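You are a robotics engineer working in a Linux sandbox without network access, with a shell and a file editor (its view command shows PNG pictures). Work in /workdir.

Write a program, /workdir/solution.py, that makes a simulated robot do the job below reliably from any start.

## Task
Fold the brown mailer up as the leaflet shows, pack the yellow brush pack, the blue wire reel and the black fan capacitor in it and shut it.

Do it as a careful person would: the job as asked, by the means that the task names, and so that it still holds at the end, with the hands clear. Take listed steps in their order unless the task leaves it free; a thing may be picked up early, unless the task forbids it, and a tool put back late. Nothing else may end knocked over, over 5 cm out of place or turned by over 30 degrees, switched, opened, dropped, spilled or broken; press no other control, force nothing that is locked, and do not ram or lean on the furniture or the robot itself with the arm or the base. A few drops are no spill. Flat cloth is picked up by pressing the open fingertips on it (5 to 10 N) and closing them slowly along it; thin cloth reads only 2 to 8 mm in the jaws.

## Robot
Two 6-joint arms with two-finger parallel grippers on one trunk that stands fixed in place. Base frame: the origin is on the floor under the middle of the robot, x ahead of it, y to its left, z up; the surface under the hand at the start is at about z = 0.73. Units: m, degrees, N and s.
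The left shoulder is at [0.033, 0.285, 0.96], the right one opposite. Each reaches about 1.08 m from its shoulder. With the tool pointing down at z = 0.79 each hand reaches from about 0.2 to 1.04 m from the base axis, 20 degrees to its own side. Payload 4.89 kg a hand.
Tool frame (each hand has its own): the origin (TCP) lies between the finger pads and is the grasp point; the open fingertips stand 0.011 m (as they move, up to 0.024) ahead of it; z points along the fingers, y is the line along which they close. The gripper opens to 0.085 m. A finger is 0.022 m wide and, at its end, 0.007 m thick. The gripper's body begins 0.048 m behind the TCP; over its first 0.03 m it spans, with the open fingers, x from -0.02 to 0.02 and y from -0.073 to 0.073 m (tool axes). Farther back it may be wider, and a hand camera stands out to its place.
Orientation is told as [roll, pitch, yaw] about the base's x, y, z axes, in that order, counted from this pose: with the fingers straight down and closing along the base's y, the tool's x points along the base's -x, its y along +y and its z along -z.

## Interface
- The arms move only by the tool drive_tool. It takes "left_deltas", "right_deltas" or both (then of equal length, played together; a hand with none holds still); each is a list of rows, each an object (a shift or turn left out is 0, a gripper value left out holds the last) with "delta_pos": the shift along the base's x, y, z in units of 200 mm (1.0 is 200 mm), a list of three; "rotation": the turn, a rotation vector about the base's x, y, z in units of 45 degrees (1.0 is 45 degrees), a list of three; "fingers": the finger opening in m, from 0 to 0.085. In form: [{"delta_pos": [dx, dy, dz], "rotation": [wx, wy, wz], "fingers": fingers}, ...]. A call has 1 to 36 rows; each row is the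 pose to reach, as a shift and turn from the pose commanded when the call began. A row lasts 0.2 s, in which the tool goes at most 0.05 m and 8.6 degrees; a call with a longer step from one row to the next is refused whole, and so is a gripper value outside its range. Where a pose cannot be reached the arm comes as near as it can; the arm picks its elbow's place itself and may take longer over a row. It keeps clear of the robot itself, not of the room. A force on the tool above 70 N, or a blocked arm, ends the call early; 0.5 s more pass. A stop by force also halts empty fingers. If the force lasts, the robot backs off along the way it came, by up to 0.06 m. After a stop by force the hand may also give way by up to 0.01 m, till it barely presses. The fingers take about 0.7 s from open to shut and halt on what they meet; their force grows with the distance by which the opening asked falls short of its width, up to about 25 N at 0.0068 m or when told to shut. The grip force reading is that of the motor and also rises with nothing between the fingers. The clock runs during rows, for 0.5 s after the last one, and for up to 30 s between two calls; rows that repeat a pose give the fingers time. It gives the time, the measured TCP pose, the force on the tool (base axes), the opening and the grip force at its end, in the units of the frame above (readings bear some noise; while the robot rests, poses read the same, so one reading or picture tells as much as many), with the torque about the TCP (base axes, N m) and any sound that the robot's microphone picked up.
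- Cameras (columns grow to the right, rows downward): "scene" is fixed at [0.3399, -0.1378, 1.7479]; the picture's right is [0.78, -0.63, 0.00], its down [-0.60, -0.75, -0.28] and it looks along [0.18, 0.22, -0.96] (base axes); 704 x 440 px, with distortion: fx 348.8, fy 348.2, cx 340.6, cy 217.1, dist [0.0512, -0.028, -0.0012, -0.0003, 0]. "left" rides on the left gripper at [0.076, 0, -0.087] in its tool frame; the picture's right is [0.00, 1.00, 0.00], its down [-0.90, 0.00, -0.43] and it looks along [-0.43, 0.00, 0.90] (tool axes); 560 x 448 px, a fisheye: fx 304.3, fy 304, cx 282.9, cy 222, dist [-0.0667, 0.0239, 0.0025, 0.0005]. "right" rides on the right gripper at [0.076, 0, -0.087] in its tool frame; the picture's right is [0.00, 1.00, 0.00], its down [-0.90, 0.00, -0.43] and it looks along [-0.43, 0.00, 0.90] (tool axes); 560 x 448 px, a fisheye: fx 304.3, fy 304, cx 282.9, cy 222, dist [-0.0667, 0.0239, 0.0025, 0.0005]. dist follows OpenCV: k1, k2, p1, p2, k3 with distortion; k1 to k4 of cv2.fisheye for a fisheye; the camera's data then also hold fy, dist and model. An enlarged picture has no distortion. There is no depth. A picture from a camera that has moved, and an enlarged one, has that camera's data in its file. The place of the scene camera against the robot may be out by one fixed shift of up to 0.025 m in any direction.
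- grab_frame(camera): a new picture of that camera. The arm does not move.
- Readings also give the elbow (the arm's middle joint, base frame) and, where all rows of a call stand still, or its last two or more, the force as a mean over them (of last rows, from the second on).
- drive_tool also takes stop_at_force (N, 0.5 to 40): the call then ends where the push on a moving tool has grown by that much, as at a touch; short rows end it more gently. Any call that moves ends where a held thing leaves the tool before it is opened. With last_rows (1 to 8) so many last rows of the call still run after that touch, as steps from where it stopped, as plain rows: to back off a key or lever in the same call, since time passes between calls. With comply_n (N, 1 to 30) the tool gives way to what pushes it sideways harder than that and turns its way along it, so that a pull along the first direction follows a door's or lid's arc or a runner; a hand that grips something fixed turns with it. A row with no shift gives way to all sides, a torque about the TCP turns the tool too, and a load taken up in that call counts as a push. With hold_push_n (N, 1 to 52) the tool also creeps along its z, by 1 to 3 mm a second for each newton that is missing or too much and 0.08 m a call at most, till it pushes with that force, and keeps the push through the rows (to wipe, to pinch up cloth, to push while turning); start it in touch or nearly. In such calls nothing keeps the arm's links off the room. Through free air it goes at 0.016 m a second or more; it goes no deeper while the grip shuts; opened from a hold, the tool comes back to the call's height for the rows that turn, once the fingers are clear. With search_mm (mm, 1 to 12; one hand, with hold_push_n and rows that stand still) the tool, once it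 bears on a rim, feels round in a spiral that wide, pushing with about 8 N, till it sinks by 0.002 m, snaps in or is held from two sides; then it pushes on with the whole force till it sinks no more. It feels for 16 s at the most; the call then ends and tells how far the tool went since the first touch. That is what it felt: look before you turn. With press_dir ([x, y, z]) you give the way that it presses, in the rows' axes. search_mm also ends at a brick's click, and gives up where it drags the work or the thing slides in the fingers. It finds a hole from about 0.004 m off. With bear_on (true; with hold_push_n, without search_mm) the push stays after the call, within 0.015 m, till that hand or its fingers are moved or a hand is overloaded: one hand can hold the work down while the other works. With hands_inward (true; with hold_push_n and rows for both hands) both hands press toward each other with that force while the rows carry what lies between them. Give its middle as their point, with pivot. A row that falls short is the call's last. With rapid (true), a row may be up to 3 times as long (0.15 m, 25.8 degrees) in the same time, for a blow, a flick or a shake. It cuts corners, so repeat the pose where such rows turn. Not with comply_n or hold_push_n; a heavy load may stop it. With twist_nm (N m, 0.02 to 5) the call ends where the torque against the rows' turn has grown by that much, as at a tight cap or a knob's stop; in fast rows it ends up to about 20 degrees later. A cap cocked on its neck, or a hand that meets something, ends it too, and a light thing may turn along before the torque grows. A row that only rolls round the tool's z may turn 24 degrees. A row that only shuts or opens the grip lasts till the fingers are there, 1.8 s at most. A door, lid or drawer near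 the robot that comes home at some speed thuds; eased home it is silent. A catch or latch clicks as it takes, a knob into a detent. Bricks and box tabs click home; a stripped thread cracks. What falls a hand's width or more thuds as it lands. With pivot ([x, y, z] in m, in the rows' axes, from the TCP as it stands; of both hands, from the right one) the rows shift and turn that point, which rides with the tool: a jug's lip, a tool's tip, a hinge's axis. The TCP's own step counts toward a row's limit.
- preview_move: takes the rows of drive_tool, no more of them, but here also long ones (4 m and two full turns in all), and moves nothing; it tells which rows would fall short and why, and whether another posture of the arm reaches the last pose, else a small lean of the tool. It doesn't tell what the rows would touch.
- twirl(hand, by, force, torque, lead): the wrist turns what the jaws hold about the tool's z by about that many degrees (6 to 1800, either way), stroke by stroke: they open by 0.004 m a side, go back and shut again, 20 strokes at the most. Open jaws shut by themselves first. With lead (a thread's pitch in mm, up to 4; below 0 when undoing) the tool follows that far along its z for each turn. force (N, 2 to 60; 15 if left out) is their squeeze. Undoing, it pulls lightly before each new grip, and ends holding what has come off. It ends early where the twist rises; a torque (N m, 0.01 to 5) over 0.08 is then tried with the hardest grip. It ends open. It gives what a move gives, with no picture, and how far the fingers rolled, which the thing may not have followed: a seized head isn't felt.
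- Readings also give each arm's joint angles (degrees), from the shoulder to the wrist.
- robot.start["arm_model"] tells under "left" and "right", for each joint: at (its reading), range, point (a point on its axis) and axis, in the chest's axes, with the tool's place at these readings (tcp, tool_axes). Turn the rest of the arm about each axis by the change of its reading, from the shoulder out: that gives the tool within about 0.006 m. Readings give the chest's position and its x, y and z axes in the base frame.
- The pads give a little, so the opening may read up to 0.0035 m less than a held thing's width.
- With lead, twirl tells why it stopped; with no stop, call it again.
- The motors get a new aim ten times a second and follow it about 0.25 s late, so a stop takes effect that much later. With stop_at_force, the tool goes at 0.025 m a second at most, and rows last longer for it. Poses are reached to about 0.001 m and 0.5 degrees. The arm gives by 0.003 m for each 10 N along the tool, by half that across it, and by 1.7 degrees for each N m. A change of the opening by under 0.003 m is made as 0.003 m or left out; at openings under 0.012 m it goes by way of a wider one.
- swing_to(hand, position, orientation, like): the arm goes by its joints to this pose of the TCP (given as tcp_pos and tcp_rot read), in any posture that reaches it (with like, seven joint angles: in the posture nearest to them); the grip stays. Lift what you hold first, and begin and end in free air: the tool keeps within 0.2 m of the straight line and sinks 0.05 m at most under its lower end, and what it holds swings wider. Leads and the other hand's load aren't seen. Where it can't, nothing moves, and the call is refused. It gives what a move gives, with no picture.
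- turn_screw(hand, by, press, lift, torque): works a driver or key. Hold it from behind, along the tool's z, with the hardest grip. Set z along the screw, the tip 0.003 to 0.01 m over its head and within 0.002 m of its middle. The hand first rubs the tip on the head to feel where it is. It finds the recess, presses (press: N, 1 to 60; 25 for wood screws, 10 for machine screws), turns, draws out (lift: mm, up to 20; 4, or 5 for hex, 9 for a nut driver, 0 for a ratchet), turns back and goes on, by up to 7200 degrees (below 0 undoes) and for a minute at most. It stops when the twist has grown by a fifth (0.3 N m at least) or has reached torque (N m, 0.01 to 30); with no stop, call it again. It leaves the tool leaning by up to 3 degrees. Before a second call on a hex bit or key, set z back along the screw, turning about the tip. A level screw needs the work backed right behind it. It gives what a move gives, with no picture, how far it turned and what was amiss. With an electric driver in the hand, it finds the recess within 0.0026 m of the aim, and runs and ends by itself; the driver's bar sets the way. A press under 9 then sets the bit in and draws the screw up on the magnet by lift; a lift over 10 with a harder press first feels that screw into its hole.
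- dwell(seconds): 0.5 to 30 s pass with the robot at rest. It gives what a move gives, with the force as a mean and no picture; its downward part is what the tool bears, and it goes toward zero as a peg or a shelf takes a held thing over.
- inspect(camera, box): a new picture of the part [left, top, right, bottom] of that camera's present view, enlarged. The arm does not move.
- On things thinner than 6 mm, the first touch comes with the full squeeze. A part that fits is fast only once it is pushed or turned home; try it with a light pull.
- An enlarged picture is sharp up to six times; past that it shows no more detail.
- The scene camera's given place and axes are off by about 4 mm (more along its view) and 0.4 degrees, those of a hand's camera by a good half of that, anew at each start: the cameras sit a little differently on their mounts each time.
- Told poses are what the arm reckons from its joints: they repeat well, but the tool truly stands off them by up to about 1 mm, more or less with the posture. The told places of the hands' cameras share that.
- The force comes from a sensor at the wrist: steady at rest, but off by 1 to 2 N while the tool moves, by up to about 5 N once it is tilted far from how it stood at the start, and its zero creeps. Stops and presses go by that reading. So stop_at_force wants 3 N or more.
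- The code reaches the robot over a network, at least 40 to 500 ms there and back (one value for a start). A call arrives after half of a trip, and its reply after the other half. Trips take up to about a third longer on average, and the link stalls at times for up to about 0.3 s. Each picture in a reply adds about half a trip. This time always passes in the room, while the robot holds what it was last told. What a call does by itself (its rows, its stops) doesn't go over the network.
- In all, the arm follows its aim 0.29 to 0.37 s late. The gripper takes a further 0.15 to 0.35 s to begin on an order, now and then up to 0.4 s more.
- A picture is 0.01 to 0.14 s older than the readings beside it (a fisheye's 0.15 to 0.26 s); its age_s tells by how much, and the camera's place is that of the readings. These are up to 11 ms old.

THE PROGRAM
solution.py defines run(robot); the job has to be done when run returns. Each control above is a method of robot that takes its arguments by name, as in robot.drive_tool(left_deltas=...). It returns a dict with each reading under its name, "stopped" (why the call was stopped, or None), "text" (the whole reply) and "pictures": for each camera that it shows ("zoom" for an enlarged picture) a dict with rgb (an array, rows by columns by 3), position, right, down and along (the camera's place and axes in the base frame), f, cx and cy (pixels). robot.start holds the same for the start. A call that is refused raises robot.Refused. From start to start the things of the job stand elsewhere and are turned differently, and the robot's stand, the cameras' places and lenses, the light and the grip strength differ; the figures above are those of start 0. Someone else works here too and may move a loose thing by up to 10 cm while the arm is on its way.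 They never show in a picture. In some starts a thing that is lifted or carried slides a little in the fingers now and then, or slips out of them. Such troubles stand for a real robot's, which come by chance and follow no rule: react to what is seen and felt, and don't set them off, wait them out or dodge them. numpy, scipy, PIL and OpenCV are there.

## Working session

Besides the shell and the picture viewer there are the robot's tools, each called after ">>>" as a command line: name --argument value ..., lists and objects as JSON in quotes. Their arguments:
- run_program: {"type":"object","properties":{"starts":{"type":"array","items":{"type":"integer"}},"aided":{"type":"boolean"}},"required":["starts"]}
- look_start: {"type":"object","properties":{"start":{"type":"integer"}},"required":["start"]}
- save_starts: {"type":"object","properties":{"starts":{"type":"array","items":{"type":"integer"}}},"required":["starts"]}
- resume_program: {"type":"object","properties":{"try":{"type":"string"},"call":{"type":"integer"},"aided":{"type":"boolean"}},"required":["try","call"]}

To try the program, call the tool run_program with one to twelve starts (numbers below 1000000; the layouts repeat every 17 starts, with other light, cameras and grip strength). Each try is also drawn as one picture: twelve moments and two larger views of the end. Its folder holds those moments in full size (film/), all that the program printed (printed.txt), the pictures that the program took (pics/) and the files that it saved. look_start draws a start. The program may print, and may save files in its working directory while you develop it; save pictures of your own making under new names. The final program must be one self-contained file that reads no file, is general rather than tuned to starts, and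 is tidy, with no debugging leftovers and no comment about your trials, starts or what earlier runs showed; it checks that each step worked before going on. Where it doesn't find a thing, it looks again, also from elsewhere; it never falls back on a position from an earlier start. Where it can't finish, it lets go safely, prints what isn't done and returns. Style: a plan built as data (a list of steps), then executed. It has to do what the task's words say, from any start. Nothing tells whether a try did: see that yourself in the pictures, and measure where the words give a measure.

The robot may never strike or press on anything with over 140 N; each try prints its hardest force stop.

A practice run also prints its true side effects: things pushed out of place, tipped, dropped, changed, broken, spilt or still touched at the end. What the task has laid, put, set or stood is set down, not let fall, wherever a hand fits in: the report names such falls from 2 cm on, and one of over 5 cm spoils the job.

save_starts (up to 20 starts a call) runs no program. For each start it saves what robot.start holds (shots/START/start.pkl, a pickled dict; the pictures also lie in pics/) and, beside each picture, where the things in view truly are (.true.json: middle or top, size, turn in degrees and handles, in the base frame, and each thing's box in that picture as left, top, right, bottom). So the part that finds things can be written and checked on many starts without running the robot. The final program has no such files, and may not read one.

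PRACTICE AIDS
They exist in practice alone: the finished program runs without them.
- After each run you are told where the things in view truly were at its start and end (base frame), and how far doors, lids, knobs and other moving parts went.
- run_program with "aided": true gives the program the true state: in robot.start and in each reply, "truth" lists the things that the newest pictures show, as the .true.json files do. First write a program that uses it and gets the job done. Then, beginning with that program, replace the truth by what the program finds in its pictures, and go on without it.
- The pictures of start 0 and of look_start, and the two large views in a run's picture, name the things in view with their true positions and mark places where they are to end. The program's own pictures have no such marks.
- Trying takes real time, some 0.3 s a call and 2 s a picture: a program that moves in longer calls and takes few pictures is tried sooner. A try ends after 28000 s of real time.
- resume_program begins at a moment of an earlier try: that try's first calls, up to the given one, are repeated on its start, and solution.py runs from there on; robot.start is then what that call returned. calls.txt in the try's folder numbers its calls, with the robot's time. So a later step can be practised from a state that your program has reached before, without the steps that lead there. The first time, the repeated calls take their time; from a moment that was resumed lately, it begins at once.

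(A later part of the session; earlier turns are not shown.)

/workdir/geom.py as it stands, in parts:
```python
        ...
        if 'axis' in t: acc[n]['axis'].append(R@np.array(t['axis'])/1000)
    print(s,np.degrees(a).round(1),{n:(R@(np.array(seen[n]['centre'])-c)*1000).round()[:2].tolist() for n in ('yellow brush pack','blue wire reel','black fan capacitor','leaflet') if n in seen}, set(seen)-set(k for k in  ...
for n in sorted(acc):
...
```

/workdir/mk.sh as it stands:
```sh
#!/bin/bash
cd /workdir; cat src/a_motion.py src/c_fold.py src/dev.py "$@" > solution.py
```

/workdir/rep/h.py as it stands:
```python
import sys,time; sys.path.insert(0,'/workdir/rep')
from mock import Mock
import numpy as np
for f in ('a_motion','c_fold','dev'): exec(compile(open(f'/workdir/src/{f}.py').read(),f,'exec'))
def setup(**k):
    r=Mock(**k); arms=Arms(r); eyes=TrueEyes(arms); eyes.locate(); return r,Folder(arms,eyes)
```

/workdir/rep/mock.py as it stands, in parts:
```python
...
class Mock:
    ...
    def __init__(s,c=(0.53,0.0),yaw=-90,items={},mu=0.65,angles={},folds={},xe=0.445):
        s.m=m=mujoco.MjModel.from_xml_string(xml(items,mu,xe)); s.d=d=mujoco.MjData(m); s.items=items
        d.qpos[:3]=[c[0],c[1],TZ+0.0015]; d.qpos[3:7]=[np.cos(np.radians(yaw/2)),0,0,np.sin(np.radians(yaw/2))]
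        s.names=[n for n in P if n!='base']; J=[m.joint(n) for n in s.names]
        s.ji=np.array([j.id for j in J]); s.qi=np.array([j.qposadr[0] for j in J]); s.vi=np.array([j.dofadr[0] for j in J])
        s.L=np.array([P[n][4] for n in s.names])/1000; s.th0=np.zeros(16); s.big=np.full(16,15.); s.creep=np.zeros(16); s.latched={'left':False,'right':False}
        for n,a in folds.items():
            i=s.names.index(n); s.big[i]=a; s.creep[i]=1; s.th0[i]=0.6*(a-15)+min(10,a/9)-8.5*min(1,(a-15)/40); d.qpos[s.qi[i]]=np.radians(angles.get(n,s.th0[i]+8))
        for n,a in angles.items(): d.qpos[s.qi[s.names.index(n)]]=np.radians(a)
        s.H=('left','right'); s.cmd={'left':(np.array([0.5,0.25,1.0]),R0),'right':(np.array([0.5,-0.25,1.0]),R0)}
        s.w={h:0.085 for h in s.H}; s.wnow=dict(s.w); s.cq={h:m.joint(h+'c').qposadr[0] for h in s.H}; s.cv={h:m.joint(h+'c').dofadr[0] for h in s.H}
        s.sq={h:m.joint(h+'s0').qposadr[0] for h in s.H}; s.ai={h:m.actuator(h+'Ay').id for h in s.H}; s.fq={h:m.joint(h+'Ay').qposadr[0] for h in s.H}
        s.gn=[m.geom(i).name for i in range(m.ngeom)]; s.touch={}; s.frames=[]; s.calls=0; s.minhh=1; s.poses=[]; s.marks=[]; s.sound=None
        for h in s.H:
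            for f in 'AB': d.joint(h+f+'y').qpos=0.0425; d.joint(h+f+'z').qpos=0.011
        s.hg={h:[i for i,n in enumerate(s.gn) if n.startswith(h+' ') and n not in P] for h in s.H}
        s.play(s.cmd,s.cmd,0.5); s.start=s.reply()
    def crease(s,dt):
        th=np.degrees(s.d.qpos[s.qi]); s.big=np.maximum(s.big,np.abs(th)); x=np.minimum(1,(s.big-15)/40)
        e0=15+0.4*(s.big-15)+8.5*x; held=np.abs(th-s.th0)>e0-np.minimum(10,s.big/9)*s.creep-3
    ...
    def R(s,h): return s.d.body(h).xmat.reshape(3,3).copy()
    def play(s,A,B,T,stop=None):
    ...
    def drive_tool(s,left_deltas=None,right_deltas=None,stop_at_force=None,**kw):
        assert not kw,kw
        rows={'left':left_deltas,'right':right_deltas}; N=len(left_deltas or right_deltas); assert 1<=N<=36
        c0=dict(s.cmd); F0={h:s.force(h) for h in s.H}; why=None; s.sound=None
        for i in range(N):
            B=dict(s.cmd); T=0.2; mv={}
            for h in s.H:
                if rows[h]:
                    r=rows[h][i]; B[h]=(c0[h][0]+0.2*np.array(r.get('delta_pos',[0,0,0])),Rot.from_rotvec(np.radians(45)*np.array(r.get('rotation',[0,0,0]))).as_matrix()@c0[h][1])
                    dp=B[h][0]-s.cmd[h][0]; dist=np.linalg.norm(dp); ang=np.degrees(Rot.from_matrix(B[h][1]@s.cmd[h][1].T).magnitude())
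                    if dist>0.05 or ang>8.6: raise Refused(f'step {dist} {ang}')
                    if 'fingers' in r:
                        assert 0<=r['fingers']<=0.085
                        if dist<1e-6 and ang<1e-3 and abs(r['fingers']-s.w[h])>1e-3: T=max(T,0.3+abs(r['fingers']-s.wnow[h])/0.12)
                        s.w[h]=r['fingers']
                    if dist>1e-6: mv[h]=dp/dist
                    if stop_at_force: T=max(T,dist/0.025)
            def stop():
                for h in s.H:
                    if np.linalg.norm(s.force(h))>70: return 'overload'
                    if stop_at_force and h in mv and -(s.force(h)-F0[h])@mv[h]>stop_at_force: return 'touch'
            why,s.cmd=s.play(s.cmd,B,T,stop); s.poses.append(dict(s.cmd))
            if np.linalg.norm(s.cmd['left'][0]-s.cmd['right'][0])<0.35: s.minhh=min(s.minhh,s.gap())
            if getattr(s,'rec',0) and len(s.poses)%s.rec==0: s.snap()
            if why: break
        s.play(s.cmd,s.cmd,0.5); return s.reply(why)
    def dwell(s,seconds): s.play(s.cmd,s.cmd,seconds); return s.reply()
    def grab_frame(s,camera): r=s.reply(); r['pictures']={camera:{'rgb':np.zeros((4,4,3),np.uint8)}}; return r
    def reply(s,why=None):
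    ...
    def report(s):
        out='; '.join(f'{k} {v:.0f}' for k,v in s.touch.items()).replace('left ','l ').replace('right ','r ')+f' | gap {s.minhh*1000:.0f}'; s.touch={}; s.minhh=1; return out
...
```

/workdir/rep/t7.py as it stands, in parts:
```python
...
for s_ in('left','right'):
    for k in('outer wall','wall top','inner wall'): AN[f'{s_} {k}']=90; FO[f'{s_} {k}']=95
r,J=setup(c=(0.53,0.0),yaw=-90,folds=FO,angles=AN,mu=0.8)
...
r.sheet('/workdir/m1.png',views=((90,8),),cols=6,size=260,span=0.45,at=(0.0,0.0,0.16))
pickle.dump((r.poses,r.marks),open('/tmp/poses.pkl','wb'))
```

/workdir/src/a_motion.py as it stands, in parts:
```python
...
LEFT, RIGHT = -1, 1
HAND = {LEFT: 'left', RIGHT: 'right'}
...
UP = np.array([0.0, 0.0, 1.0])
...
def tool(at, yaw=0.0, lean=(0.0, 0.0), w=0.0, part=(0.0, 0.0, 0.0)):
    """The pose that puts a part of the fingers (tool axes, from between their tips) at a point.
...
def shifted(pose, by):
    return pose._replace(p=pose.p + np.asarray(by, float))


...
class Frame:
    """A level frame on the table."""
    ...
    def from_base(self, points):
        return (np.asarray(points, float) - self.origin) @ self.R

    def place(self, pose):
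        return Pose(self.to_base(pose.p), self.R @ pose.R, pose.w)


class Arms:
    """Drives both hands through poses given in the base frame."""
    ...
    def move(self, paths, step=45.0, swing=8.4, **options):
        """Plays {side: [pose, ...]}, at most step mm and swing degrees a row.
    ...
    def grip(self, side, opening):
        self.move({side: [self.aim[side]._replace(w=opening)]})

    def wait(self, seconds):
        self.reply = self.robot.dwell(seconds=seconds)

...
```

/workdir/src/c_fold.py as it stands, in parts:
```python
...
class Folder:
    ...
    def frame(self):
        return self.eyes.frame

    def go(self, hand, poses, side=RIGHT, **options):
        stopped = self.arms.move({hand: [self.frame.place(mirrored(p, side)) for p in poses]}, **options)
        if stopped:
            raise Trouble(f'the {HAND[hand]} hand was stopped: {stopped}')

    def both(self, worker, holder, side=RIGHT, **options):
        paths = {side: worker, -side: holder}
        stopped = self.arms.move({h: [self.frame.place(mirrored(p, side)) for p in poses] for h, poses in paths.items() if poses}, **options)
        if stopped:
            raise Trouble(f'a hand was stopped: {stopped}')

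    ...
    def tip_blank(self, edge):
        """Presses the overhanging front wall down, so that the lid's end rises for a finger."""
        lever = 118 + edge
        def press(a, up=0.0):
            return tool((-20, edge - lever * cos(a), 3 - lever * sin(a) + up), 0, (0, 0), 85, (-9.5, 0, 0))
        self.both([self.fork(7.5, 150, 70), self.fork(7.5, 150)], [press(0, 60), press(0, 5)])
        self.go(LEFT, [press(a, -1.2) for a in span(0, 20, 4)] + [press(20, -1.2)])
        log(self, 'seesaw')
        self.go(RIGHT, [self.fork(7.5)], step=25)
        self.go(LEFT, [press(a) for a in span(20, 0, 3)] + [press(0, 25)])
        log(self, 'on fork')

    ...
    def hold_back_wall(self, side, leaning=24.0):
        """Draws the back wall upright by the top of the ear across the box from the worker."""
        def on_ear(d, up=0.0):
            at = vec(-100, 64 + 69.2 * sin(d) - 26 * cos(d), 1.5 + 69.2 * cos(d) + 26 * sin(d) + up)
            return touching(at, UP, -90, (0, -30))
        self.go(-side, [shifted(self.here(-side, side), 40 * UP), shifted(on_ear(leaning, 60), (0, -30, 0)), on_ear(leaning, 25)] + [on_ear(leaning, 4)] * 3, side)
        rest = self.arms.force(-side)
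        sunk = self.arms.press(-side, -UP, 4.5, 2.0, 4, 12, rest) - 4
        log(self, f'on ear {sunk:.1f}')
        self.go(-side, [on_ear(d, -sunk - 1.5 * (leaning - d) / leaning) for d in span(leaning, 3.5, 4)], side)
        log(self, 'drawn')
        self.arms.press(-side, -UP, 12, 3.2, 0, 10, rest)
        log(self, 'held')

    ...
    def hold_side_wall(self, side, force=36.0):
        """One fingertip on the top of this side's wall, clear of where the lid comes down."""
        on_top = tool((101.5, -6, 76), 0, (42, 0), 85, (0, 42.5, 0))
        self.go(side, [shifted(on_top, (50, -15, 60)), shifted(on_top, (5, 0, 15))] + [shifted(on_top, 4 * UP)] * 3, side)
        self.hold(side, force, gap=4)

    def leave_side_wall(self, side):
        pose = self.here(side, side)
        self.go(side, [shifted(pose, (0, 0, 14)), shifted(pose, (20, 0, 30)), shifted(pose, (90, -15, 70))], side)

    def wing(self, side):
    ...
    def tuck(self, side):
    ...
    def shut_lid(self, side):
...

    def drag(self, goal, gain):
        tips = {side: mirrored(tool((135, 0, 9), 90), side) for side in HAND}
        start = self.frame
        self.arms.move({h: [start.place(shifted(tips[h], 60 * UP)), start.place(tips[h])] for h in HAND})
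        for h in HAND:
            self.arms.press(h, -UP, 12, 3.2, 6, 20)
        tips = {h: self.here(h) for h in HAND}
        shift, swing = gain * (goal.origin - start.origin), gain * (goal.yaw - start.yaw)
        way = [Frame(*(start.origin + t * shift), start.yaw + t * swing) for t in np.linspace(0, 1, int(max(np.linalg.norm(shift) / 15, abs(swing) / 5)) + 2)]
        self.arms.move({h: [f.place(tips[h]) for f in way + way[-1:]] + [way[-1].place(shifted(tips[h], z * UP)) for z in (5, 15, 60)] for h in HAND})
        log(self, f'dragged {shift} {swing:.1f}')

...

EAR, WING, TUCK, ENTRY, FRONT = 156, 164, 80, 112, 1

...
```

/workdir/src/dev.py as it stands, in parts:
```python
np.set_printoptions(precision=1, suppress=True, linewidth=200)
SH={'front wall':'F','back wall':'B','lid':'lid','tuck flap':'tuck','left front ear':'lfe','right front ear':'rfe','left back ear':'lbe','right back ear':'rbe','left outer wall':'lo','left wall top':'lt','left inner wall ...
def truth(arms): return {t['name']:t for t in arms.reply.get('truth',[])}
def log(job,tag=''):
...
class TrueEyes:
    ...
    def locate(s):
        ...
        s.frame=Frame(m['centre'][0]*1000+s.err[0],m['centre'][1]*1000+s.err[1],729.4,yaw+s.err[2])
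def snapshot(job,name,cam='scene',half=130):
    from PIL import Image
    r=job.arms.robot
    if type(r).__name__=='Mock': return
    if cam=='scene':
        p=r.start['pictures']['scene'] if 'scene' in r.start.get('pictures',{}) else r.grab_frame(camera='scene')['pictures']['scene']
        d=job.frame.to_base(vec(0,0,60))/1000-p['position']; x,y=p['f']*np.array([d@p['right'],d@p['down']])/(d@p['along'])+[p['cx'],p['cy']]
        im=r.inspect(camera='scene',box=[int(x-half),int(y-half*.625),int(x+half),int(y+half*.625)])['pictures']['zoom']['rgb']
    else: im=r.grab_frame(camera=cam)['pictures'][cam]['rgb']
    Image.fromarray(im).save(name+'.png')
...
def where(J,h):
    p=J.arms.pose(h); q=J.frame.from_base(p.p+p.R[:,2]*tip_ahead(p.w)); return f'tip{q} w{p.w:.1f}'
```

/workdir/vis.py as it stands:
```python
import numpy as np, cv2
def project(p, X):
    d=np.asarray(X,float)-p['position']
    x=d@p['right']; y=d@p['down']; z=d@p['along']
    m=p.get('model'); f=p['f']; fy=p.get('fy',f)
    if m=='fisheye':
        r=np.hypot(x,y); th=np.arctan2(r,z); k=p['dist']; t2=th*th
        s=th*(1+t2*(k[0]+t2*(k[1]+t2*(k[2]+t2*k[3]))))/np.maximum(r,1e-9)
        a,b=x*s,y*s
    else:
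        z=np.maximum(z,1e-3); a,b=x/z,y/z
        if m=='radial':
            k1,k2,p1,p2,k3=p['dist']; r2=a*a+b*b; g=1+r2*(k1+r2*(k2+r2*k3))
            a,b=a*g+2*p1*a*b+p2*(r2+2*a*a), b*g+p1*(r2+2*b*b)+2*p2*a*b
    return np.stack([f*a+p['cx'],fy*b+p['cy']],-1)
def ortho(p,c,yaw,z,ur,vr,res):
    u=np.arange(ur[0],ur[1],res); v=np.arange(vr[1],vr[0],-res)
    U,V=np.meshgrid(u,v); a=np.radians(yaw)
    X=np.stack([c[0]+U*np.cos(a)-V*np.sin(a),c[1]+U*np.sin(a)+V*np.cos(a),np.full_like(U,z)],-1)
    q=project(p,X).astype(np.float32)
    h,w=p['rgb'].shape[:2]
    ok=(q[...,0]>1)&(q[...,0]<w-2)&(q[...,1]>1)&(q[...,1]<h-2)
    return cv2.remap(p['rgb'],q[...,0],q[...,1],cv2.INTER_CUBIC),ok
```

```bash
cd /workdir && python3 - <<'E'
s=open('src/c_fold.py').read()
a=s.index("    def drag(self")
new='''    def slide_box(self, side, goal):
        wall = tool((100, 0, 52), 0, (0, -8), 10)
        self.go(side, [shifted(self.here(side, side), 20 * UP), shifted(wall, 45 * UP)._replace(w=36), shifted(wall, 45 * UP)._replace(w=36), wall._replace(w=36)], side)
        self.arms.grip(side, 0)
        log(self, 'wall pinched ' + where(self, side))
        held = self.here(side)
        self.arms.move({side: [goal.place(held)] * 2}, step=12, swing=2)
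        self.eyes.frame = goal
        self.arms.grip(side, 30)
        self.go(side, [shifted(self.here(side), 80 * UP)])
        log(self, 'slid')

    def park(self, side):
        here = self.here(side, side)
        self.go(side, [shifted(here, max(0, 150 - here.p[2]) * UP), tool((300, -40, 200), 0, (0, 0), here.w)], side)

    def pack(self, item, side):
        def holding(u, v, z, w):
            return tool((u, v + 1, z + 4.5), 0, (0, -12), item.width)._replace(w=w)
        spot = self.eyes.find(item)
        wide = min(85, item.width + 30)
        self.arms.move({side: [spot.place(holding(0, 0, 110, wide)), spot.place(holding(0, 0, 0, wide))]})
        self.arms.grip(side, 0)
        log(self, 'gripped ' + where(self, side))
        self.arms.carrying = True
        u, v, pushed = item.place
        lifted = spot.place(holding(0, 0, 100, 0))
        out = max(230, abs(self.frame.from_base(spot.origin)[0]))
        self.arms.move({side: [lifted] + [self.frame.place(p) for p in (holding(side * out, -10, 100, 0), holding(u, v, 100, 0), holding(u, v, 20, 0), holding(u, v, 20, 0))]}, step=30)
        log(self, 'over floor')
        stopped = self.arms.move({side: [self.frame.place(holding(u, v, 0, 0))]}, step=2, stop_at_force=4)
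        log(self, f'down {stopped} ' + where(self, side))
        self.arms.carrying = False
        self.go(side, [holding(u, v, 3.3, 0)])
        self.arms.grip(side, item.width + 8)
        self.go(side, [holding(u, v, 30, item.width + 8)], step=15)
        if pushed != u:
            way = np.sign(pushed - u)
            def beside(u, z):
                return tool((u - way * (item.width / 2 + 14.5), v, z), 0, (0, -12))
            self.go(side, [beside(u, 36)] * 4 + [beside(u - 5 * way, 36), beside(u - 5 * way, 7.5)], step=15)
            self.go(side, [beside(pushed, 7.5)] * 2 + [beside(pushed - 4 * way, 9), beside(pushed - 4 * way, 36)], step=6)
        here = self.here(side)
        self.go(side, [shifted(here, (0, -10, 80)), tool((side * 230, -20, 130), 0, (0, 0), here.w)])
        log(self, 'packed')

'''
s=s[:a]+new+s[a:]
s=s.replace("EAR, WING, TUCK, ENTRY","""Item = namedtuple('Item', 'name width length height place')
PACK = Item('yellow brush pack', 40, 70, 16, (-26, 8, -59))
REEL = Item('blue wire reel', 52, 52, 17, (27, -18, 53))
CAPACITOR = Item('black fan capacitor', 38, 55, 17, (4, 21, 4))
EAR, WING, TUCK, ENTRY""")
open('src/c_fold.py','w').write(s)
s=open('src/dev.py').read()
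s=s.replace("def snapshot(","""    def find(s,item):
        t=truth(s.arms)
        if item.name not in t: t={q['name']:q for q in s.arms.robot.grab_frame(camera='scene')['truth']}
        m=t[item.name]; yaw=-90 if 'reel' in item.name else (m['yaw']%180)-180
        return Frame(m['centre'][0]*1000,m['centre'][1]*1000,729.4,yaw)
def items(J,tag=''):
    t={q['name']:q for q in J.arms.robot.grab_frame(camera='scene')['truth']}; m=t['brown mailer']; f=Frame(m['centre'][0]*1000,m['centre'][1]*1000,729.4,m['yaw'])
    print(tag,'; '.join(f"{i.name.split()[-1]} {f.from_base(1000*np.array(t[i.name]['centre']))} {t[i.name]['yaw']-m['yaw']:.0f} t{t[i.name]['tilt']}" for i in(PACK,REEL,CAPACITOR) if i.name in t))
def snapshot(""")
open('src/dev.py','w').write(s)
E
cat > rep/t8.py <<'E'
from h import *
import pickle
FO={'front wall':139,'back wall':138,'left front ear':154,'right front ear':154,'left back ear':154,'right back ear':154}
AN={'front wall':89,'back wall':89,'left front ear':90,'right front ear':90,'left back ear':90,'right back ear':90}
for s_ in('left','right'):
    for k in('outer wall','wall top','inner wall'): AN[f'{s_} {k}']=90; FO[f'{s_} {k}']=95
r,J=setup(c=(0.425,0.05),yaw=-91,folds=FO,angles=AN,mu=0.8,xe=0.347,items={'yellow brush pack':((.509,-.268),(.04,.07,.016),-179),'blue wire reel':((.604,-.215),(.052,.052,.017),0),'black fan capacitor':((.59,.395),(.038,.055,.017),106)})
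for k in list(SH):
    if SH[k] in('lfe','rfe','lbe','rbe','lo','lt','li','ro','rt','ri'): del SH[k]
J.both([tool((140,-30,180),0,(0,0),0)],[tool((-160,-30,190),0,(0,0),0)])
_r=r.report
r.report=lambda:'; '.join(x for x in _r().split('; ') if not re.search(r'ear /|/ . (front|back) ear|back wall / . wall top|^base / (yellow|blue|black)',x))
r.report(); log(J,'start')
try:
    J.park(RIGHT); J.slide_box(LEFT,Frame(500,50,729.4,-90)); J.park(LEFT)
    J.pack(PACK,RIGHT); items(J); J.pack(REEL,RIGHT); items(J); J.park(RIGHT); J.pack(CAPACITOR,LEFT); items(J)
    J.hold_side_wall(LEFT); J.wing(RIGHT); J.hold_side_wall(RIGHT); J.leave_side_wall(LEFT); J.wing(LEFT)
    J.hold_side_wall(LEFT); J.leave_side_wall(RIGHT); J.tuck(RIGHT); J.shut_lid(RIGHT)
    J.leave_side_wall(LEFT); log(J,'end'); items(J)
except Trouble as e: print(e); log(J,'fail')
pickle.dump((r.poses,r.marks),open('/tmp/poses.pkl','wb'))
E
cd rep; python3 t8.py | cut -c1-220 | (head -36; echo ...; tail -5)
```

```text
2 start: F=85 B=85 | 425 50 731 -91.0 t0 L[0. 0. -0.] R[0. -0. -0.]
        | gap 1000
6 wall pinched tip[-100.    0.   52.] w9.4: F=85 B=85 | 425 50 731 -91.0 t0 L[-0.1 0. -0. ] R[-0. -0. -0.]
       l outer wall / l padA 8; l inner wall / l padB 6; l inner wall / l padwB 1 | gap 100
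10 slid: F=85 B=85 | 500 50 731 -90.1 t0 L[0. 0. -0.] R[-0. 0. -0.]
       l outer wall / l padA 9; l inner wall / l padB 7; l inner wall / l padwB 2 | gap 1000
17 gripped tip[319.    9.    4.4] w39.8: F=85 B=85 | 500 50 731 -90.1 t0 L[-0. -0. -0.] R[-0.  0. -0.2]
       r padA / yellow brush pack 10; r padB / yellow brush pack 10 | gap 1000
23 over floor: F=85 B=85 | 500 50 731 -90.1 t0 L[0. -0. -0.] R[-0. -0. -0.3]
       r padA / yellow brush pack 10; r padB / yellow brush pack 10 | gap 100
26 down touch tip[-26.    9.    7.3] w39.8: F=85 B=85 | 500 50 731 -90.1 t0 L[0. -0. -0.] R[0. -0. 4.]
       r padA / yellow brush pack 9; r padB / yellow brush pack 10
36 packed: F=85 B=85 | 500 50 731 -90.1 t0 L[0. -0. -0.] R[0. 0. 0.]
       r padA / yellow brush pack 8; r padB / yellow brush pack 9; r followerA / yellow brush pack 1 | gap 100
 pack [-59.1   9.5  11. ] -6 t0; reel [264.7 104.6   8.5] 90 t0; capacitor [-345.3   89.6    8.5] 196 t0
39 gripped tip[265.  105.    3.1] w51.8: F=85 B=85 | 500 50 731 -90.1 t0 L[0. -0. -0.] R[-0. -0. -0.2]
       blue wire reel / r padA 11; blue wire reel / r padB 11 | gap 1000
44 over floor: F=85 B=85 | 500 50 731 -90.1 t0 L[0. -0. -0.] R[0. -0. -0.3]
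       blue wire reel / r padA 12; blue wire reel / r padB 11; blue wire reel / r padwB 1 | gap 100
46 down touch tip[ 27.  -17.1   6. ] w51.9: F=85 B=85 | 500 50 731 -90.1 t0 L[0. -0. -0.] R[-0. -0.5 3.9]
       blue wire reel / r padA 12; blue wire reel / r padB 12
56 packed: F=85 B=85 | 500 50 731 -90.1 t0 L[-0. -0. -0.] R[0. 0. -0.]
       blue wire reel / r padA 12; blue wire reel / r padB 11; blue wire reel / r followerB 0 | gap 100
 pack [-59.2   9.5  11. ] -6 t0; reel [ 53.2 -16.8  11.5] 92 t0; capacitor [-345.4   89.6    8.5] 196 t0
61 gripped tip[-345.3   91.     4.4] w37.8: F=85 B=85 | 500 50 731 -90.1 t0 L[0.  0. -0.2] R[0. -0. -0.]
       black fan capacitor / l padA 10; black fan capacitor / l padB 10 | gap 1000
66 over floor: F=85 B=85 | 500 50 731 -90.1 t0 L[0. -0. -0.3] R[-0. -0. -0.]
       black fan capacitor / l padA 10; black fan capacitor / l padB 10 | gap 100
69 down touch tip[ 4.1 22.   7.4] w37.8: F=85 B=85 | 500 50 731 -90.1 t0 L[0.1 -0.1 4.1] R[0. -0. -0.]
       black fan capacitor / l padA 9; black fan capacitor / l padB 10
74 packed: F=85 B=85 | 500 50 731 -90.1 t0 L[-0. -0. 0.] R[-0. -0. -0.]
       black fan capacitor / l padA 9; black fan capacitor / l padB 9
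 pack [-59.2   9.5  11. ] -6 t0; reel [ 53.2 -16.8  11.5] 92 t0; capacitor [ 3.9 21.1 11.5] 180 t0
86 wing 45: F=85 B=91 lid=12 rw=36 | 499 49 732 -90.6 t1 L[-1.9 0.1 32.9] R[1.8 3.1 -0. ]
       l padB / l wall top 18; r lid wing / r padwB 4; r lid wing / r padwA 4; r lid wing / r padA 4 | gap 100
88 wing 100: F=85 B=91 lid=9 rw=100 | 499 49 732 -90.7 t1 L[-2.  0.4 32.9] R[4.4 1.3 1.9]
...
167 shut: F=85 B=90 lid=91 tuck=88 lw=96 rw=95 | 500 50 731 -89.8 t0 L[-1.1 0.1 32.7] R[-0. -0. 0.]
       front wall / tuck flap 1; lid / r padB 1; l padB / l wall top 17
168 end: F=85 B=90 lid=91 tuck=88 lw=96 rw=95 | 500 51 731 -89.8 t0 L[0. 0. 0.] R[-0. 0. -0.]
       front wall / tuck flap 1; l padB / l wall top 12
 pack [-59.7   9.6  11. ] -6 t0; reel [ 53.  -16.5  11.5] 92 t0; capacitor [ 3.4 21.8 11.5] 180 t0
```

```bash
cd /workdir && python3 - <<'E'
s=open('rep/mock.py').read()
s=s.replace("        s.play(s.cmd,s.cmd,0.5); return s.reply(why)","        s.play(s.cmd,s.cmd,0.5)\n        if why: s.cmd={h:(s.d.body(h).xpos.copy(),s.R(h)) for h in s.H}\n        return s.reply(why)")
open('rep/mock.py','w').write(s)
E
cat > ex/e11.py <<'E'
def run(robot):
    arms=Arms(robot); eyes=TrueEyes(arms); J=Folder(arms,eyes)
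    for h in HAND: arms.aim[h]=arms.aim[h]._replace(w=0)
    arms.reply={**arms.reply,**robot.grab_frame(camera='scene')}; eyes.locate()
    def look(): arms.reply={**arms.reply,**robot.grab_frame(camera='scene')}; eyes.locate()
    try:
        J.park(RIGHT); J.slide_box(LEFT,Frame(500,50,729.4,-90)); J.park(LEFT); look()
        J.pack(PACK,RIGHT); items(J); look(); J.pack(REEL,RIGHT); items(J); J.park(RIGHT); look(); J.pack(CAPACITOR,LEFT); items(J); look()
        snapshot(J,'a_packed',half=90)
        J.hold_side_wall(LEFT); J.wing(RIGHT); J.hold_side_wall(RIGHT); J.leave_side_wall(LEFT); look(); J.wing(LEFT)
        J.hold_side_wall(LEFT); J.leave_side_wall(RIGHT); look(); snapshot(J,'b_wings',half=90); J.tuck(RIGHT); J.shut_lid(RIGHT)
        J.leave_side_wall(LEFT); J.park(LEFT); J.park(RIGHT); arms.wait(10); look(); log(J,'end')
    except Trouble as e: print(e); log(J,'fail')
    snapshot(J,'z_end',half=90)
E
./mk.sh ex/e11.py
```

```text
(no output)
```

>>> resume_program --try "runs/028_start4" --call 137 --aided true

```text
start 4: the program ran to its end; ended at 544 s after 102 calls; force stops 0; side effects: none; picture: runs/029_start4/film.png
truly, at the start (base frame, m): brown mailer middle [0.53, 0.081, 0.731], turned -90.0 degrees; yellow brush pack middle [0.509, -0.268, 0.738], turned -179.0 degrees; brown mailer inside top [0.534, 0.081, 0.733], turned -90.0 degrees; blue wire reel middle [0.604, -0.215, 0.738], turned -136.0 degrees; black fan capacitor middle [0.59, 0.395, 0.738], turned 106.0 degrees; brown mailer right inner wall middle [0.531, -0.138, 0.731], turned to 0.0 degrees (shut 90.0, open 0.0); brown mailer right back ear middle [0.63, -0.047, 0.731], turned to 0.0 degrees (shut 90.0, open 0.0); brown mailer right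 wall top middle [0.531, -0.099, 0.731], turned to 0.0 degrees (shut 90.0, open 0.0); brown mailer right lid wing middle [0.73, -0.037, 0.731], turned to 0.0 degrees (shut 90.0, open 0.0); brown mailer right outer wall middle [0.531, -0.059, 0.731], turned to 0.0 degrees (shut 90.0, open 0.0); brown mailer left outer wall middle [0.529, 0.221, 0.731], turned to 0.0 degrees (shut 90.0, open 0.0); brown mailer left wall top middle [0.529, 0.261, 0.731], turned to 0.0 degrees (shut 90.0, open 0.0); brown mailer left front ear middle [0.43, 0.21, 0.731], turned to -0.0 degrees (shut 90.0, open 0.0); brown mailer left inner wall middle [0.529, 0.3, 0.731], turned to 0.0 degrees (shut 90.0, open 0.0); brown mailer left back ear middle [0.628, 0.211, 0.731], turned to 0.0 degrees (shut 90.0, open 0.0); brown mailer front wall middle [0.429, 0.081, 0.731], turned to 0.0 degrees (shut 90.0, open 0.0)
truly, at the end (base frame, m): brown mailer middle [0.501, 0.05, 0.731], turned -90.0 degrees; brown mailer inside top [0.505, 0.05, 0.733], turned -90.0 degrees; brown mailer right wall top middle [0.501, -0.05, 0.804], turned to 92.0 degrees (shut 90.0, open 0.0); brown mailer left wall top middle [0.5, 0.15, 0.805], turned to 89.6 degrees (shut 90.0, open 0.0); brown mailer right outer wall middle [0.501, -0.053, 0.768], turned to 89.6 degrees (shut 90.0, open 0.0); brown mailer right front ear middle [0.466, -0.05, 0.767], turned to 89.6 degrees (shut 90.0, open 0.0); brown mailer left outer wall middle [0.5, 0.154, 0.768], turned to 89.6 degrees (shut 90.0, open 0.0); brown mailer left front ear middle [0.465, 0.15, 0.767], turned to 89.6 degrees (shut 90.0, open 0.0); brown mailer right inner wall middle [0.501, -0.046, 0.768], turned to 87.4 degrees (shut 90.0, open 0.0);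 brown mailer left inner wall middle [0.5, 0.147, 0.769], turned to 89.8 degrees (shut 90.0, open 0.0); brown mailer right lid wing middle [0.501, -0.036, 0.777], turned to 101.2 degrees (shut 90.0, open 0.0); brown mailer left lid wing middle [0.501, 0.137, 0.777], turned to 101.1 degrees (shut 90.0, open 0.0); brown mailer right back ear middle [0.536, -0.05, 0.766], turned to 89.6 degrees (shut 90.0, open 0.0); brown mailer left back ear middle [0.535, 0.15, 0.766], turned to 89.6 degrees (shut 90.0, open 0.0); brown mailer lid middle [0.501, 0.05, 0.804], turned to 89.6 degrees (shut 90.0, open 0.0); brown mailer tuck flap middle [0.439, 0.05, 0.77], turned to 90.1 degrees (shut 90.0, open 0.0)
truly, parts that move: brown mailer right inner wall turns from 90 (shut) to 0 (open) degrees: 0 at the start, 0 to 109.5 on the way, 87.4 at the end; brown mailer right back ear turns from 90 (shut) to 0 (open) degrees: 0 at the start, 0 to 90.1 on the way, 89.6 at the end; brown mailer right wall top turns from 90 (shut) to 0 (open) degrees: 0 at the start, 0 to 94.3 on the way, 92 at the end; brown mailer right lid wing turns from 90 (shut) to 0 (open) degrees: 0 at the start, 0 to 172 on the way, 101.2 at the end; brown mailer right outer wall turns from 90 (shut) to 0 (open) degrees: 0 at the start, 0 to 90.4 on the way, 89.6 at the end; brown mailer left outer wall turns from 90 (shut) to 0 (open) degrees: 0 at the start, 0 to 90.3 on the way, 89.6 at the end; brown mailer left wall top turns from 90 (shut) to 0 (open) degrees: 0 at the start, 0 to 99.6 on the way, 89.6 at the end; brown mailer left front ear turns from 90 (shut) to 0 (open) degrees: -0 at the start, -0 to 90.1 on the way, 89.6 at the end
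 | 500 50 731 -90.0 t0 L[3.3 -0.7 30.7] R[0.2 -3.2 -1.2]
442 wing free: F=90 lfe=90 lbe=90 lo=90 lt=89 li=90 ro=90 rt=92 ri=87 rw=102 B~88 | 500 50 731 -90.0 t0 L[3.6 -0.8 31. ] R[-0.8 -0.6 -0.3]
458 wing 45: rfe=90 lbe=90 rbe=90 lo=90 lt=89 li=90 ro=90 rt=92 ri=87 lw=38 rw=101 F~90 B~90 | 500 50 732 -90.0 t0 L[2.9 2.5 -1.3] R[-0.5 -1.1 34.8]
461 wing 100: lid=8 rfe=90 rbe=90 lo=90 lt=89 li=90 ro=90 rt=92 ri=87 lw=98 rw=101 F~90 B~90 | 500 50 732 -90.0 t0 L[0.5 0.5 -0.2] R[-1.8 -1. 34.7]
463 wing 164: lid=-1 tuck=1 rfe=90 lbe=90 rbe=90 lt=89 ro=90 rt=92 ri=87 lw=172 rw=101 F~90 B~86 | 500 50 732 -90.0 t0 L[-1.1 -2.2 -1.5] R[-1.2 -1.7 35.4]
472 wing free: F=90 rfe=90 rbe=90 lo=90 lt=89 li=90 ro=90 rt=92 ri=87 lw=101 rw=101 B~90 | 501 50 731 -90.0 t0 L[2.9 -0.5 -1.2] R[-1.1 -1.1 34.9]
489 tuck pinched: F=90 B=89 lid=1 lfe=90 lbe=90 lo=90 lt=89 li=90 lw=101 rw=101 | 501 50 731 -90.0 t0 L[3.4 -0.9 32.3] R[-1. -0.8 -0.1]
493 tuck over: F=90 B=86 lid=-6 tuck=90 lfe=90 lbe=90 lo=90 lt=89 li=90 lw=101 rw=101 | 501 50 732 -90.0 t0 L[3.1 -0.2 32.4] R[1.5 -4.9 -0.4]
497 tuck free: F=90 B=89 lid=-1 tuck=46 lfe=90 lbe=90 lo=90 lt=89 li=90 lw=101 rw=101 | 501 50 731 -90.0 t0 L[3.3 -0.8 32.4] R[-0.6 -2.1 -2. ]
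500 over tuck: F=90 B=89 lid=-1 tuck=46 lfe=90 lbe=90 lo=90 lt=90 li=90 lw=101 rw=101 | 501 50 731 -90.0 t0 L[3.1 -0.8 31.9] R[-0.5 0.3 0.6]
502 tuck 90: F=90 B=91 lid=11 tuck=86 lfe=90 lbe=90 lo=90 lt=90 li=90 lw=101 rw=101 | 501 50 731 -90.0 t0 L[3.2 -0.2 31.9] R[-0.3 -0.1 4.6]
505 vee shut: F=90 lid=38 tuck=111 lfe=90 lbe=90 lo=90 lt=90 li=90 rt=92 lw=101 rw=101 B~91 | 501 50 731 -90.0 t0 L[2.9 0.1 31.7] R[-2.4 -2.1 3.2]
507 vee 35: F=90 lid=53 tuck=112 lfe=90 lbe=90 lo=90 lt=90 li=90 rt=92 lw=101 rw=101 B~91 | 501 50 731 -90.0 t0 L[2.8 -0. 32.1] R[-1.2 -1.5 1.5]
509 entered: F=90 lid=62 tuck=112 lfe=90 lbe=90 lo=90 lt=90 li=90 rt=92 lw=101 rw=101 B~91 | 501 50 731 -90.0 t0 L[3. -0. 31.8] R[-1.7 -3.3 2. ]
511 let go: F=88 lid=61 tuck=104 lfe=90 lbe=90 lo=90 lt=90 li=90 rt=92 lw=101 rw=101 B~91 | 501 50 731 -90.0 t0 L[3.3 -0.7 32.7] R[-0.7 4.1 3.5]
514 down: F=89 lid=89 tuck=90 lfe=90 lbe=90 lo=90 lt=90 li=90 rt=92 lw=101 rw=101 B~91 | 501 50 731 -90.0 t0 L[3.2 -0.4 32. ] R[-0.2 -0.9 2.7]
525 shut: F=89 B=91 lid=90 tuck=90 lfe=90 lbe=90 lo=90 lt=90 li=90 rt=92 lw=101 | 501 50 731 -90.0 t0 L[2.8 0.1 31.8] R[-0.7 -0.5 0.4]
543 end: lfe=90 rfe=90 rbe=90 lo=90 lt=90 li=90 ro=90 rt=92 ri=87 lw=101 rw=101 F~89 B~90 | 501 50 731 -90.0 t0 L[0.5 0.7 0.1] R[-0.6 -0.7 0.4]
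```

```bash
cd /workdir; head -24 runs/029_start4/printed.txt | sed -E 's/ (lfe|rfe|lbe|rbe|lo|lt|li|ro|rt|ri)=[0-9]+//g' | cut -c1-220; python3 -c "
from PIL import Image
ims=[Image.open(f'runs/029_start4/{n}.png') for n in ('a_packed','z_end')]
o=Image.new('RGB',(1408,440)); [o.paste(i,(704*k,0)) for k,i in enumerate(ims)]; o.save('m1.png')"
```

```text
329 wall pinched tip[-100.2   -0.5   51.6] w9.5: F=89 B=89 lid=3 tuck=1 | 425 50 732 -91.0 t0 L[-0.6 0.5 0.5] R[-0.2 -0.1 0.1]
334 slid: F=89 B=89 lid=3 tuck=1 | 500 50 731 -90.0 t0 L[-0.3 1. -0.3] R[-0.5 -0.1 0.1]
342 gripped tip[319.    8.6   4.6] w40.1: F~88 B~90 | 500 50 731 -90.0 t0 L[1. 0.7 0.8] R[-0.5 -1.3 -0.2]
349 over floor: F=89 B=89 lid=3 | 500 50 731 -90.0 t0 L[0.7 0.4 -0.1] R[-0.3 -1.2 -0.1]
352 down stopped in row 10 (right hand): the force on the tool changed by as much as was asked; the commanded pose now lies on the row's line, as far along as the tool got tip[-26.2   9.5   7.9] w40.1: F=89 B=89 lid=3 | 
    ! stopped in row 10 (right hand): the force on the tool changed by as much as was asked; the commanded pose now lies on the row's line, as far along as the tool got
366 packed: F=89 lid=3 tuck=1 B~88 | 500 50 731 -90.0 t0 L[0.4 1.1 0.2] R[-0. -0.7 0.6]
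 pack [-56.    7.   11.6] 1 t0; reel [265.  104.    8.6] -46 t0; capacitor [-345.    90.     8.6] 196 t0
371 gripped tip[265.8 104.1   3.9] w50.3: B=89 F~89 | 500 50 731 -90.0 t0 L[1. 1.4 0.1] R[-0.4 -1.2 0.1]
375 over floor: F=89 B=89 lid=3 | 500 50 731 -90.0 t0 L[0.  0.6 -0.5] R[-0.4 -0.4 -1.3]
378 down stopped in row 8 (right hand): the force on the tool changed by as much as was asked; the commanded pose now lies on the row's line, as far along as the tool got tip[ 27.5 -17.9  12.7] w50.3: F=89 B=89 | 500 50 
    ! stopped in row 8 (right hand): the force on the tool changed by as much as was asked; the commanded pose now lies on the row's line, as far along as the tool got
391 packed: F=89 lid=3 tuck=1 B~88 | 500 50 731 -90.0 t0 L[0.8 0.7 0.9] R[-0.2 -0.2 -0.8]
 pack [-56.    7.   11.6] 1 t0; reel [ 50.  -19.   11.6] -46 t0; capacitor [-345.    90.     8.6] 196 t0
397 gripped tip[-345.6   90.6    4.6] w38.1: F~90 B~90 | 500 50 731 -90.0 t0 L[-0.4 0.5 -0.2] R[-0.2 -0.4 0. ]
403 over floor: F=89 B=89 lid=3 | 500 50 731 -90.0 t0 L[0.2 0.6 -0.8] R[-0.3 -0.4 -0.4]
406 down stopped in row 10 (left hand): the force on the tool changed by as much as was asked; the commanded pose now lies on the row's line, as far along as the tool got tip[ 4.  22.5  7.7] w38.1: F=89 B=89 | 500 50 731
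    ! stopped in row 10 (left hand): the force on the tool changed by as much as was asked; the commanded pose now lies on the row's line, as far along as the tool got
412 packed: F=89 lid=3 tuck=1 B~90 | 500 50 731 -90.0 t0 L[1.1 0.8 0. ] R[-0.5 -0.7 0.4]
 pack [-56.    7.   11.6] 1 t0; reel [ 50.  -19.   11.6] -46 t0; capacitor [ 4.  21.  11.6] 180 t0
428 wing 45: rw=39 F~90 B~90 | 500 50 732 -90.0 t0 L[2.7 -0.9 30.8] R[0.7 1.8 0.2]
430 wing 100: lid=8 rw=99 F~90 B~90 | 500 50 732 -90.0 t0 L[3. -0.5 31.5] R[1.6 -0.8 -0.1]
433 wing 164: lid=-2 tuck=1 rw=172 F~90 B~86 | 500 50 731 -90.0 t0 L[3.3 -0.7 30.7] R[0.2 -3.2 -1.2]
442 wing free: F=90 rw=102 B~88 | 500 50 731 -90.0 t0 L[3.6 -0.8 31. ] R[-0.8 -0.6 -0.3]
```

View /workdir/m1.png

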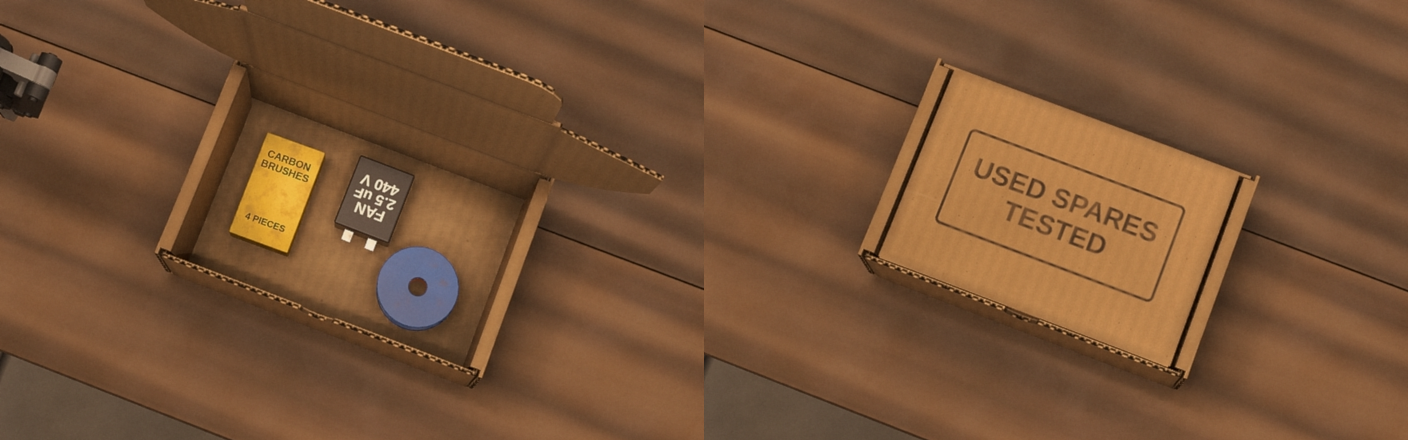

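```bash
cd /workdir && grep -a "^378" runs/029_start4/printed.txt | cut -c280-; cat /tmp/lay.py; cat /tmp/lay2.py | head -30
```

```text
1 -90.0 t0 L[-0.2 0.9 -0.2] R[-0.2 -1.  0.1]
import sys; sys.path.insert(0,'/workdir')
import numpy as np,pickle,cv2,json,glob
from vis import *
ims=[]
for s in range(17):
    st=pickle.load(open(f'shots/{s}/start.pkl','rb')); p=st['pictures']['scene']; p={k:(np.array(v) if isinstance(v,list) else v) for k,v in p.items()}
    im,ok=ortho(p,(0,0),-90,0.73,(-0.75,0.75),(0.15,1.2),0.004); im[~ok]=0
    g=cv2.GaussianBlur(im.astype(np.float32),(0,0),0.7); ch=g/(g.sum(2,keepdims=True)+20)
    d=np.abs(ch[4:]-ch[:-4]).sum(2); pr=np.quantile(d[:,40:-40],0.55,axis=1); xs=1.2-0.004*(np.arange(len(pr))+2); m=(xs>0.28)&(xs<0.65); xe=xs[m][pr[m].argmax()]
    seen={}
    for f in glob.glob(f'shots/{s}/pics/*.true.json'):
        for t in json.load(open(f))['things']: seen[t['name']]=t
    print(s,'xe %.3f'%xe,' '.join(f"{n.split()[-1]}({1000*(seen[n]['centre'][0]-xe):.0f},{1000*seen[n]['centre'][1]:.0f},{seen[n].get('yaw'):.0f})" for n in('brown mailer','yellow brush pack','blue wire reel','black fan capacitor') if n in seen),seen['brown mailer']['foot_top_z'],np.round(p['position'],2),round(p['f']))
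    r=int((1.2-xe)/0.004); im[r,::6]=(0,255,0); cv2.putText(im,str(s),(3,20),0,0.7,(255,255,0),2); ims.append(im)
ims+=[ims[0]*0]*3
cv2.imwrite('m1.png',np.vstack([np.hstack(ims[i:i+5]) for i in range(0,20,5)])[...,::-1])
import json,numpy as np,cv2,glob
XE=[392,556,344,400,352,496,436,464,412,496,460,552,388,512,512,348,508]
import sys; sys.path.insert(0,'rep'); from mock import P
ims=[]
for s in range(17):
    T={}
    for f in glob.glob(f'shots/{s}/pics/*.true.json'):
        for t in json.load(open(f))['things']: T[t['name']]=t
    im=np.full((330,400,3),255,np.uint8); k=0.33
    px=lambda x,y:(int(200-y*k),int(300-(x-XE[s])*k))
    cv2.line(im,px(XE[s],600),px(XE[s],-600),(0,0,0))
    def blank(c,yaw,col):
        R=np.array([[np.cos(yaw),-np.sin(yaw)],[np.sin(yaw),np.cos(yaw)]])
        for n in P: cv2.polylines(im,[np.array([px(*(R@p+c)) for p in P[n][3]])],True,col)
    m=T['brown mailer']; blank(np.array(m['centre'][:2])*1000,np.radians(m['yaw']),(60,120,200))
    blank(np.array([XE[s]+85,m['centre'][1]*1000]),-np.pi/2,(200,200,200))
    for n,t in T.items():
        if 'mailer' in n or 'size' not in t: continue
        c=np.array(t.get('centre',t.get('top'))[:2])*1000; a=np.radians(t['yaw']); R=np.array([[np.cos(a),-np.sin(a)],[np.sin(a),np.cos(a)]])
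        cv2.fillPoly(im,[np.array([px(*(R@(np.array(q)*t['size'][:2]*500)+c)) for q in((1,1),(1,-1),(-1,-1),(-1,1))])],(0,200,230) if 'yellow' in n else (200,50,0) if 'blue' in n else (0,0,0) if 'black' in n else (0,0,255))
        if not any(w in n for w in('yellow','blue','black')): print(s,n,c,t['size'])
    cv2.putText(im,str(s),(5,20),0,0.6,(0,0,0)); ims.append(im[90:])
ims+= [ims[0]*0]*3
cv2.imwrite('m1.png',np.vstack([np.hstack(ims[i:i+4]) for i in range(0,20,4)]))
```

```bash
cd /workdir && python3 /tmp/lay.py | cut -c1-150
```

```text
0 xe 0.392 mailer(177,61,-54) pack(135,-327,49) reel(290,-299,-168) capacitor(192,329,138) [0.73, 0.733] [ 0.34 -0.14  1.75] 349
1 xe 0.556 mailer(127,56,-81) pack(88,-346,118) reel(263,-274,70) capacitor(192,376,116) [0.73, 0.733] [ 0.54 -0.24  1.78] 438
2 xe 0.344 mailer(130,119,-70) pack(152,-244,-27) reel(235,-189,-89) capacitor(223,447,-126) [0.73, 0.733] [0.37 0.05 1.8 ] 390
3 xe 0.400 mailer(152,105,-116) pack(148,-265,-127) reel(292,-303,126) capacitor(215,382,-179) [0.73, 0.733] [0.37 0.21 1.74] 322
4 xe 0.352 mailer(178,81,-90) pack(157,-268,-179) reel(252,-215,-136) capacitor(238,395,106) [0.73, 0.733] [ 0.31 -0.01  1.78] 419
5 xe 0.496 mailer(115,-4,-76) pack(169,-382,-13) reel(275,-325,22) capacitor(225,313,35) [0.73, 0.733] [ 0.6  -0.24  1.76] 423
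6 xe 0.436 mailer(155,105,-119) pack(126,-237,37) reel(287,-173,-67) capacitor(209,458,-44) [0.73, 0.733] [0.51 0.06 1.8 ] 326
7 xe 0.464 mailer(232,-85,-98) pack(128,-429,155) reel(275,-438,167) capacitor(177,248,-19) [0.73, 0.733] [ 0.48 -0.01  1.79] 460
8 xe 0.412 mailer(176,27,-49) pack(117,-339,105) reel(239,-346,-121) capacitor(151,289,34) [0.73, 0.733] [ 0.42 -0.11  1.77] 329
9 xe 0.496 mailer(176,56,-121) pack(118,-311,55) reel(294,-274,4) capacitor(186,325,142) [0.73, 0.733] [ 0.55 -0.3   1.72] 457
10 xe 0.460 mailer(179,30,-58) pack(93,-370,121) reel(223,-349,-57) capacitor(152,301,-101) [0.73, 0.733] [ 0.39 -0.4   2.09] 549
11 xe 0.552 mailer(149,-71,-100) pack(181,-365,-115) reel(270,-321,150) capacitor(155,337,116) [0.73, 0.733] [ 0.55 -0.19  1.77] 383
12 xe 0.388 mailer(208,-42,-74) pack(156,-395,166) reel(307,-379,114) capacitor(186,334,114) [0.73, 0.733] [0.46 0.06 1.82] 312
13 xe 0.512 mailer(190,20,-121) pack(113,-351,98) reel(277,-322,-100) capacitor(188,340,-21) [0.73, 0.733] [ 0.39 -0.11  1.75] 337
14 xe 0.512 mailer(143,59,-85) pack(147,-249,83) reel(284,-278,99) capacitor(201,433,18) [0.73, 0.733] [0.42 0.18 2.12] 596
15 xe 0.348 mailer(233,77,-31) pack(144,-347,-32) reel(280,-331,-161) capacitor(157,389,48) [0.73, 0.733] [ 0.35 -0.01  1.81] 341
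16 xe 0.508 mailer(188,23,-142) pack(172,-337,-177) reel(291,-390,-87) capacitor(158,281,64) [0.73, 0.733] [0.54 0.13 1.75] 406
```

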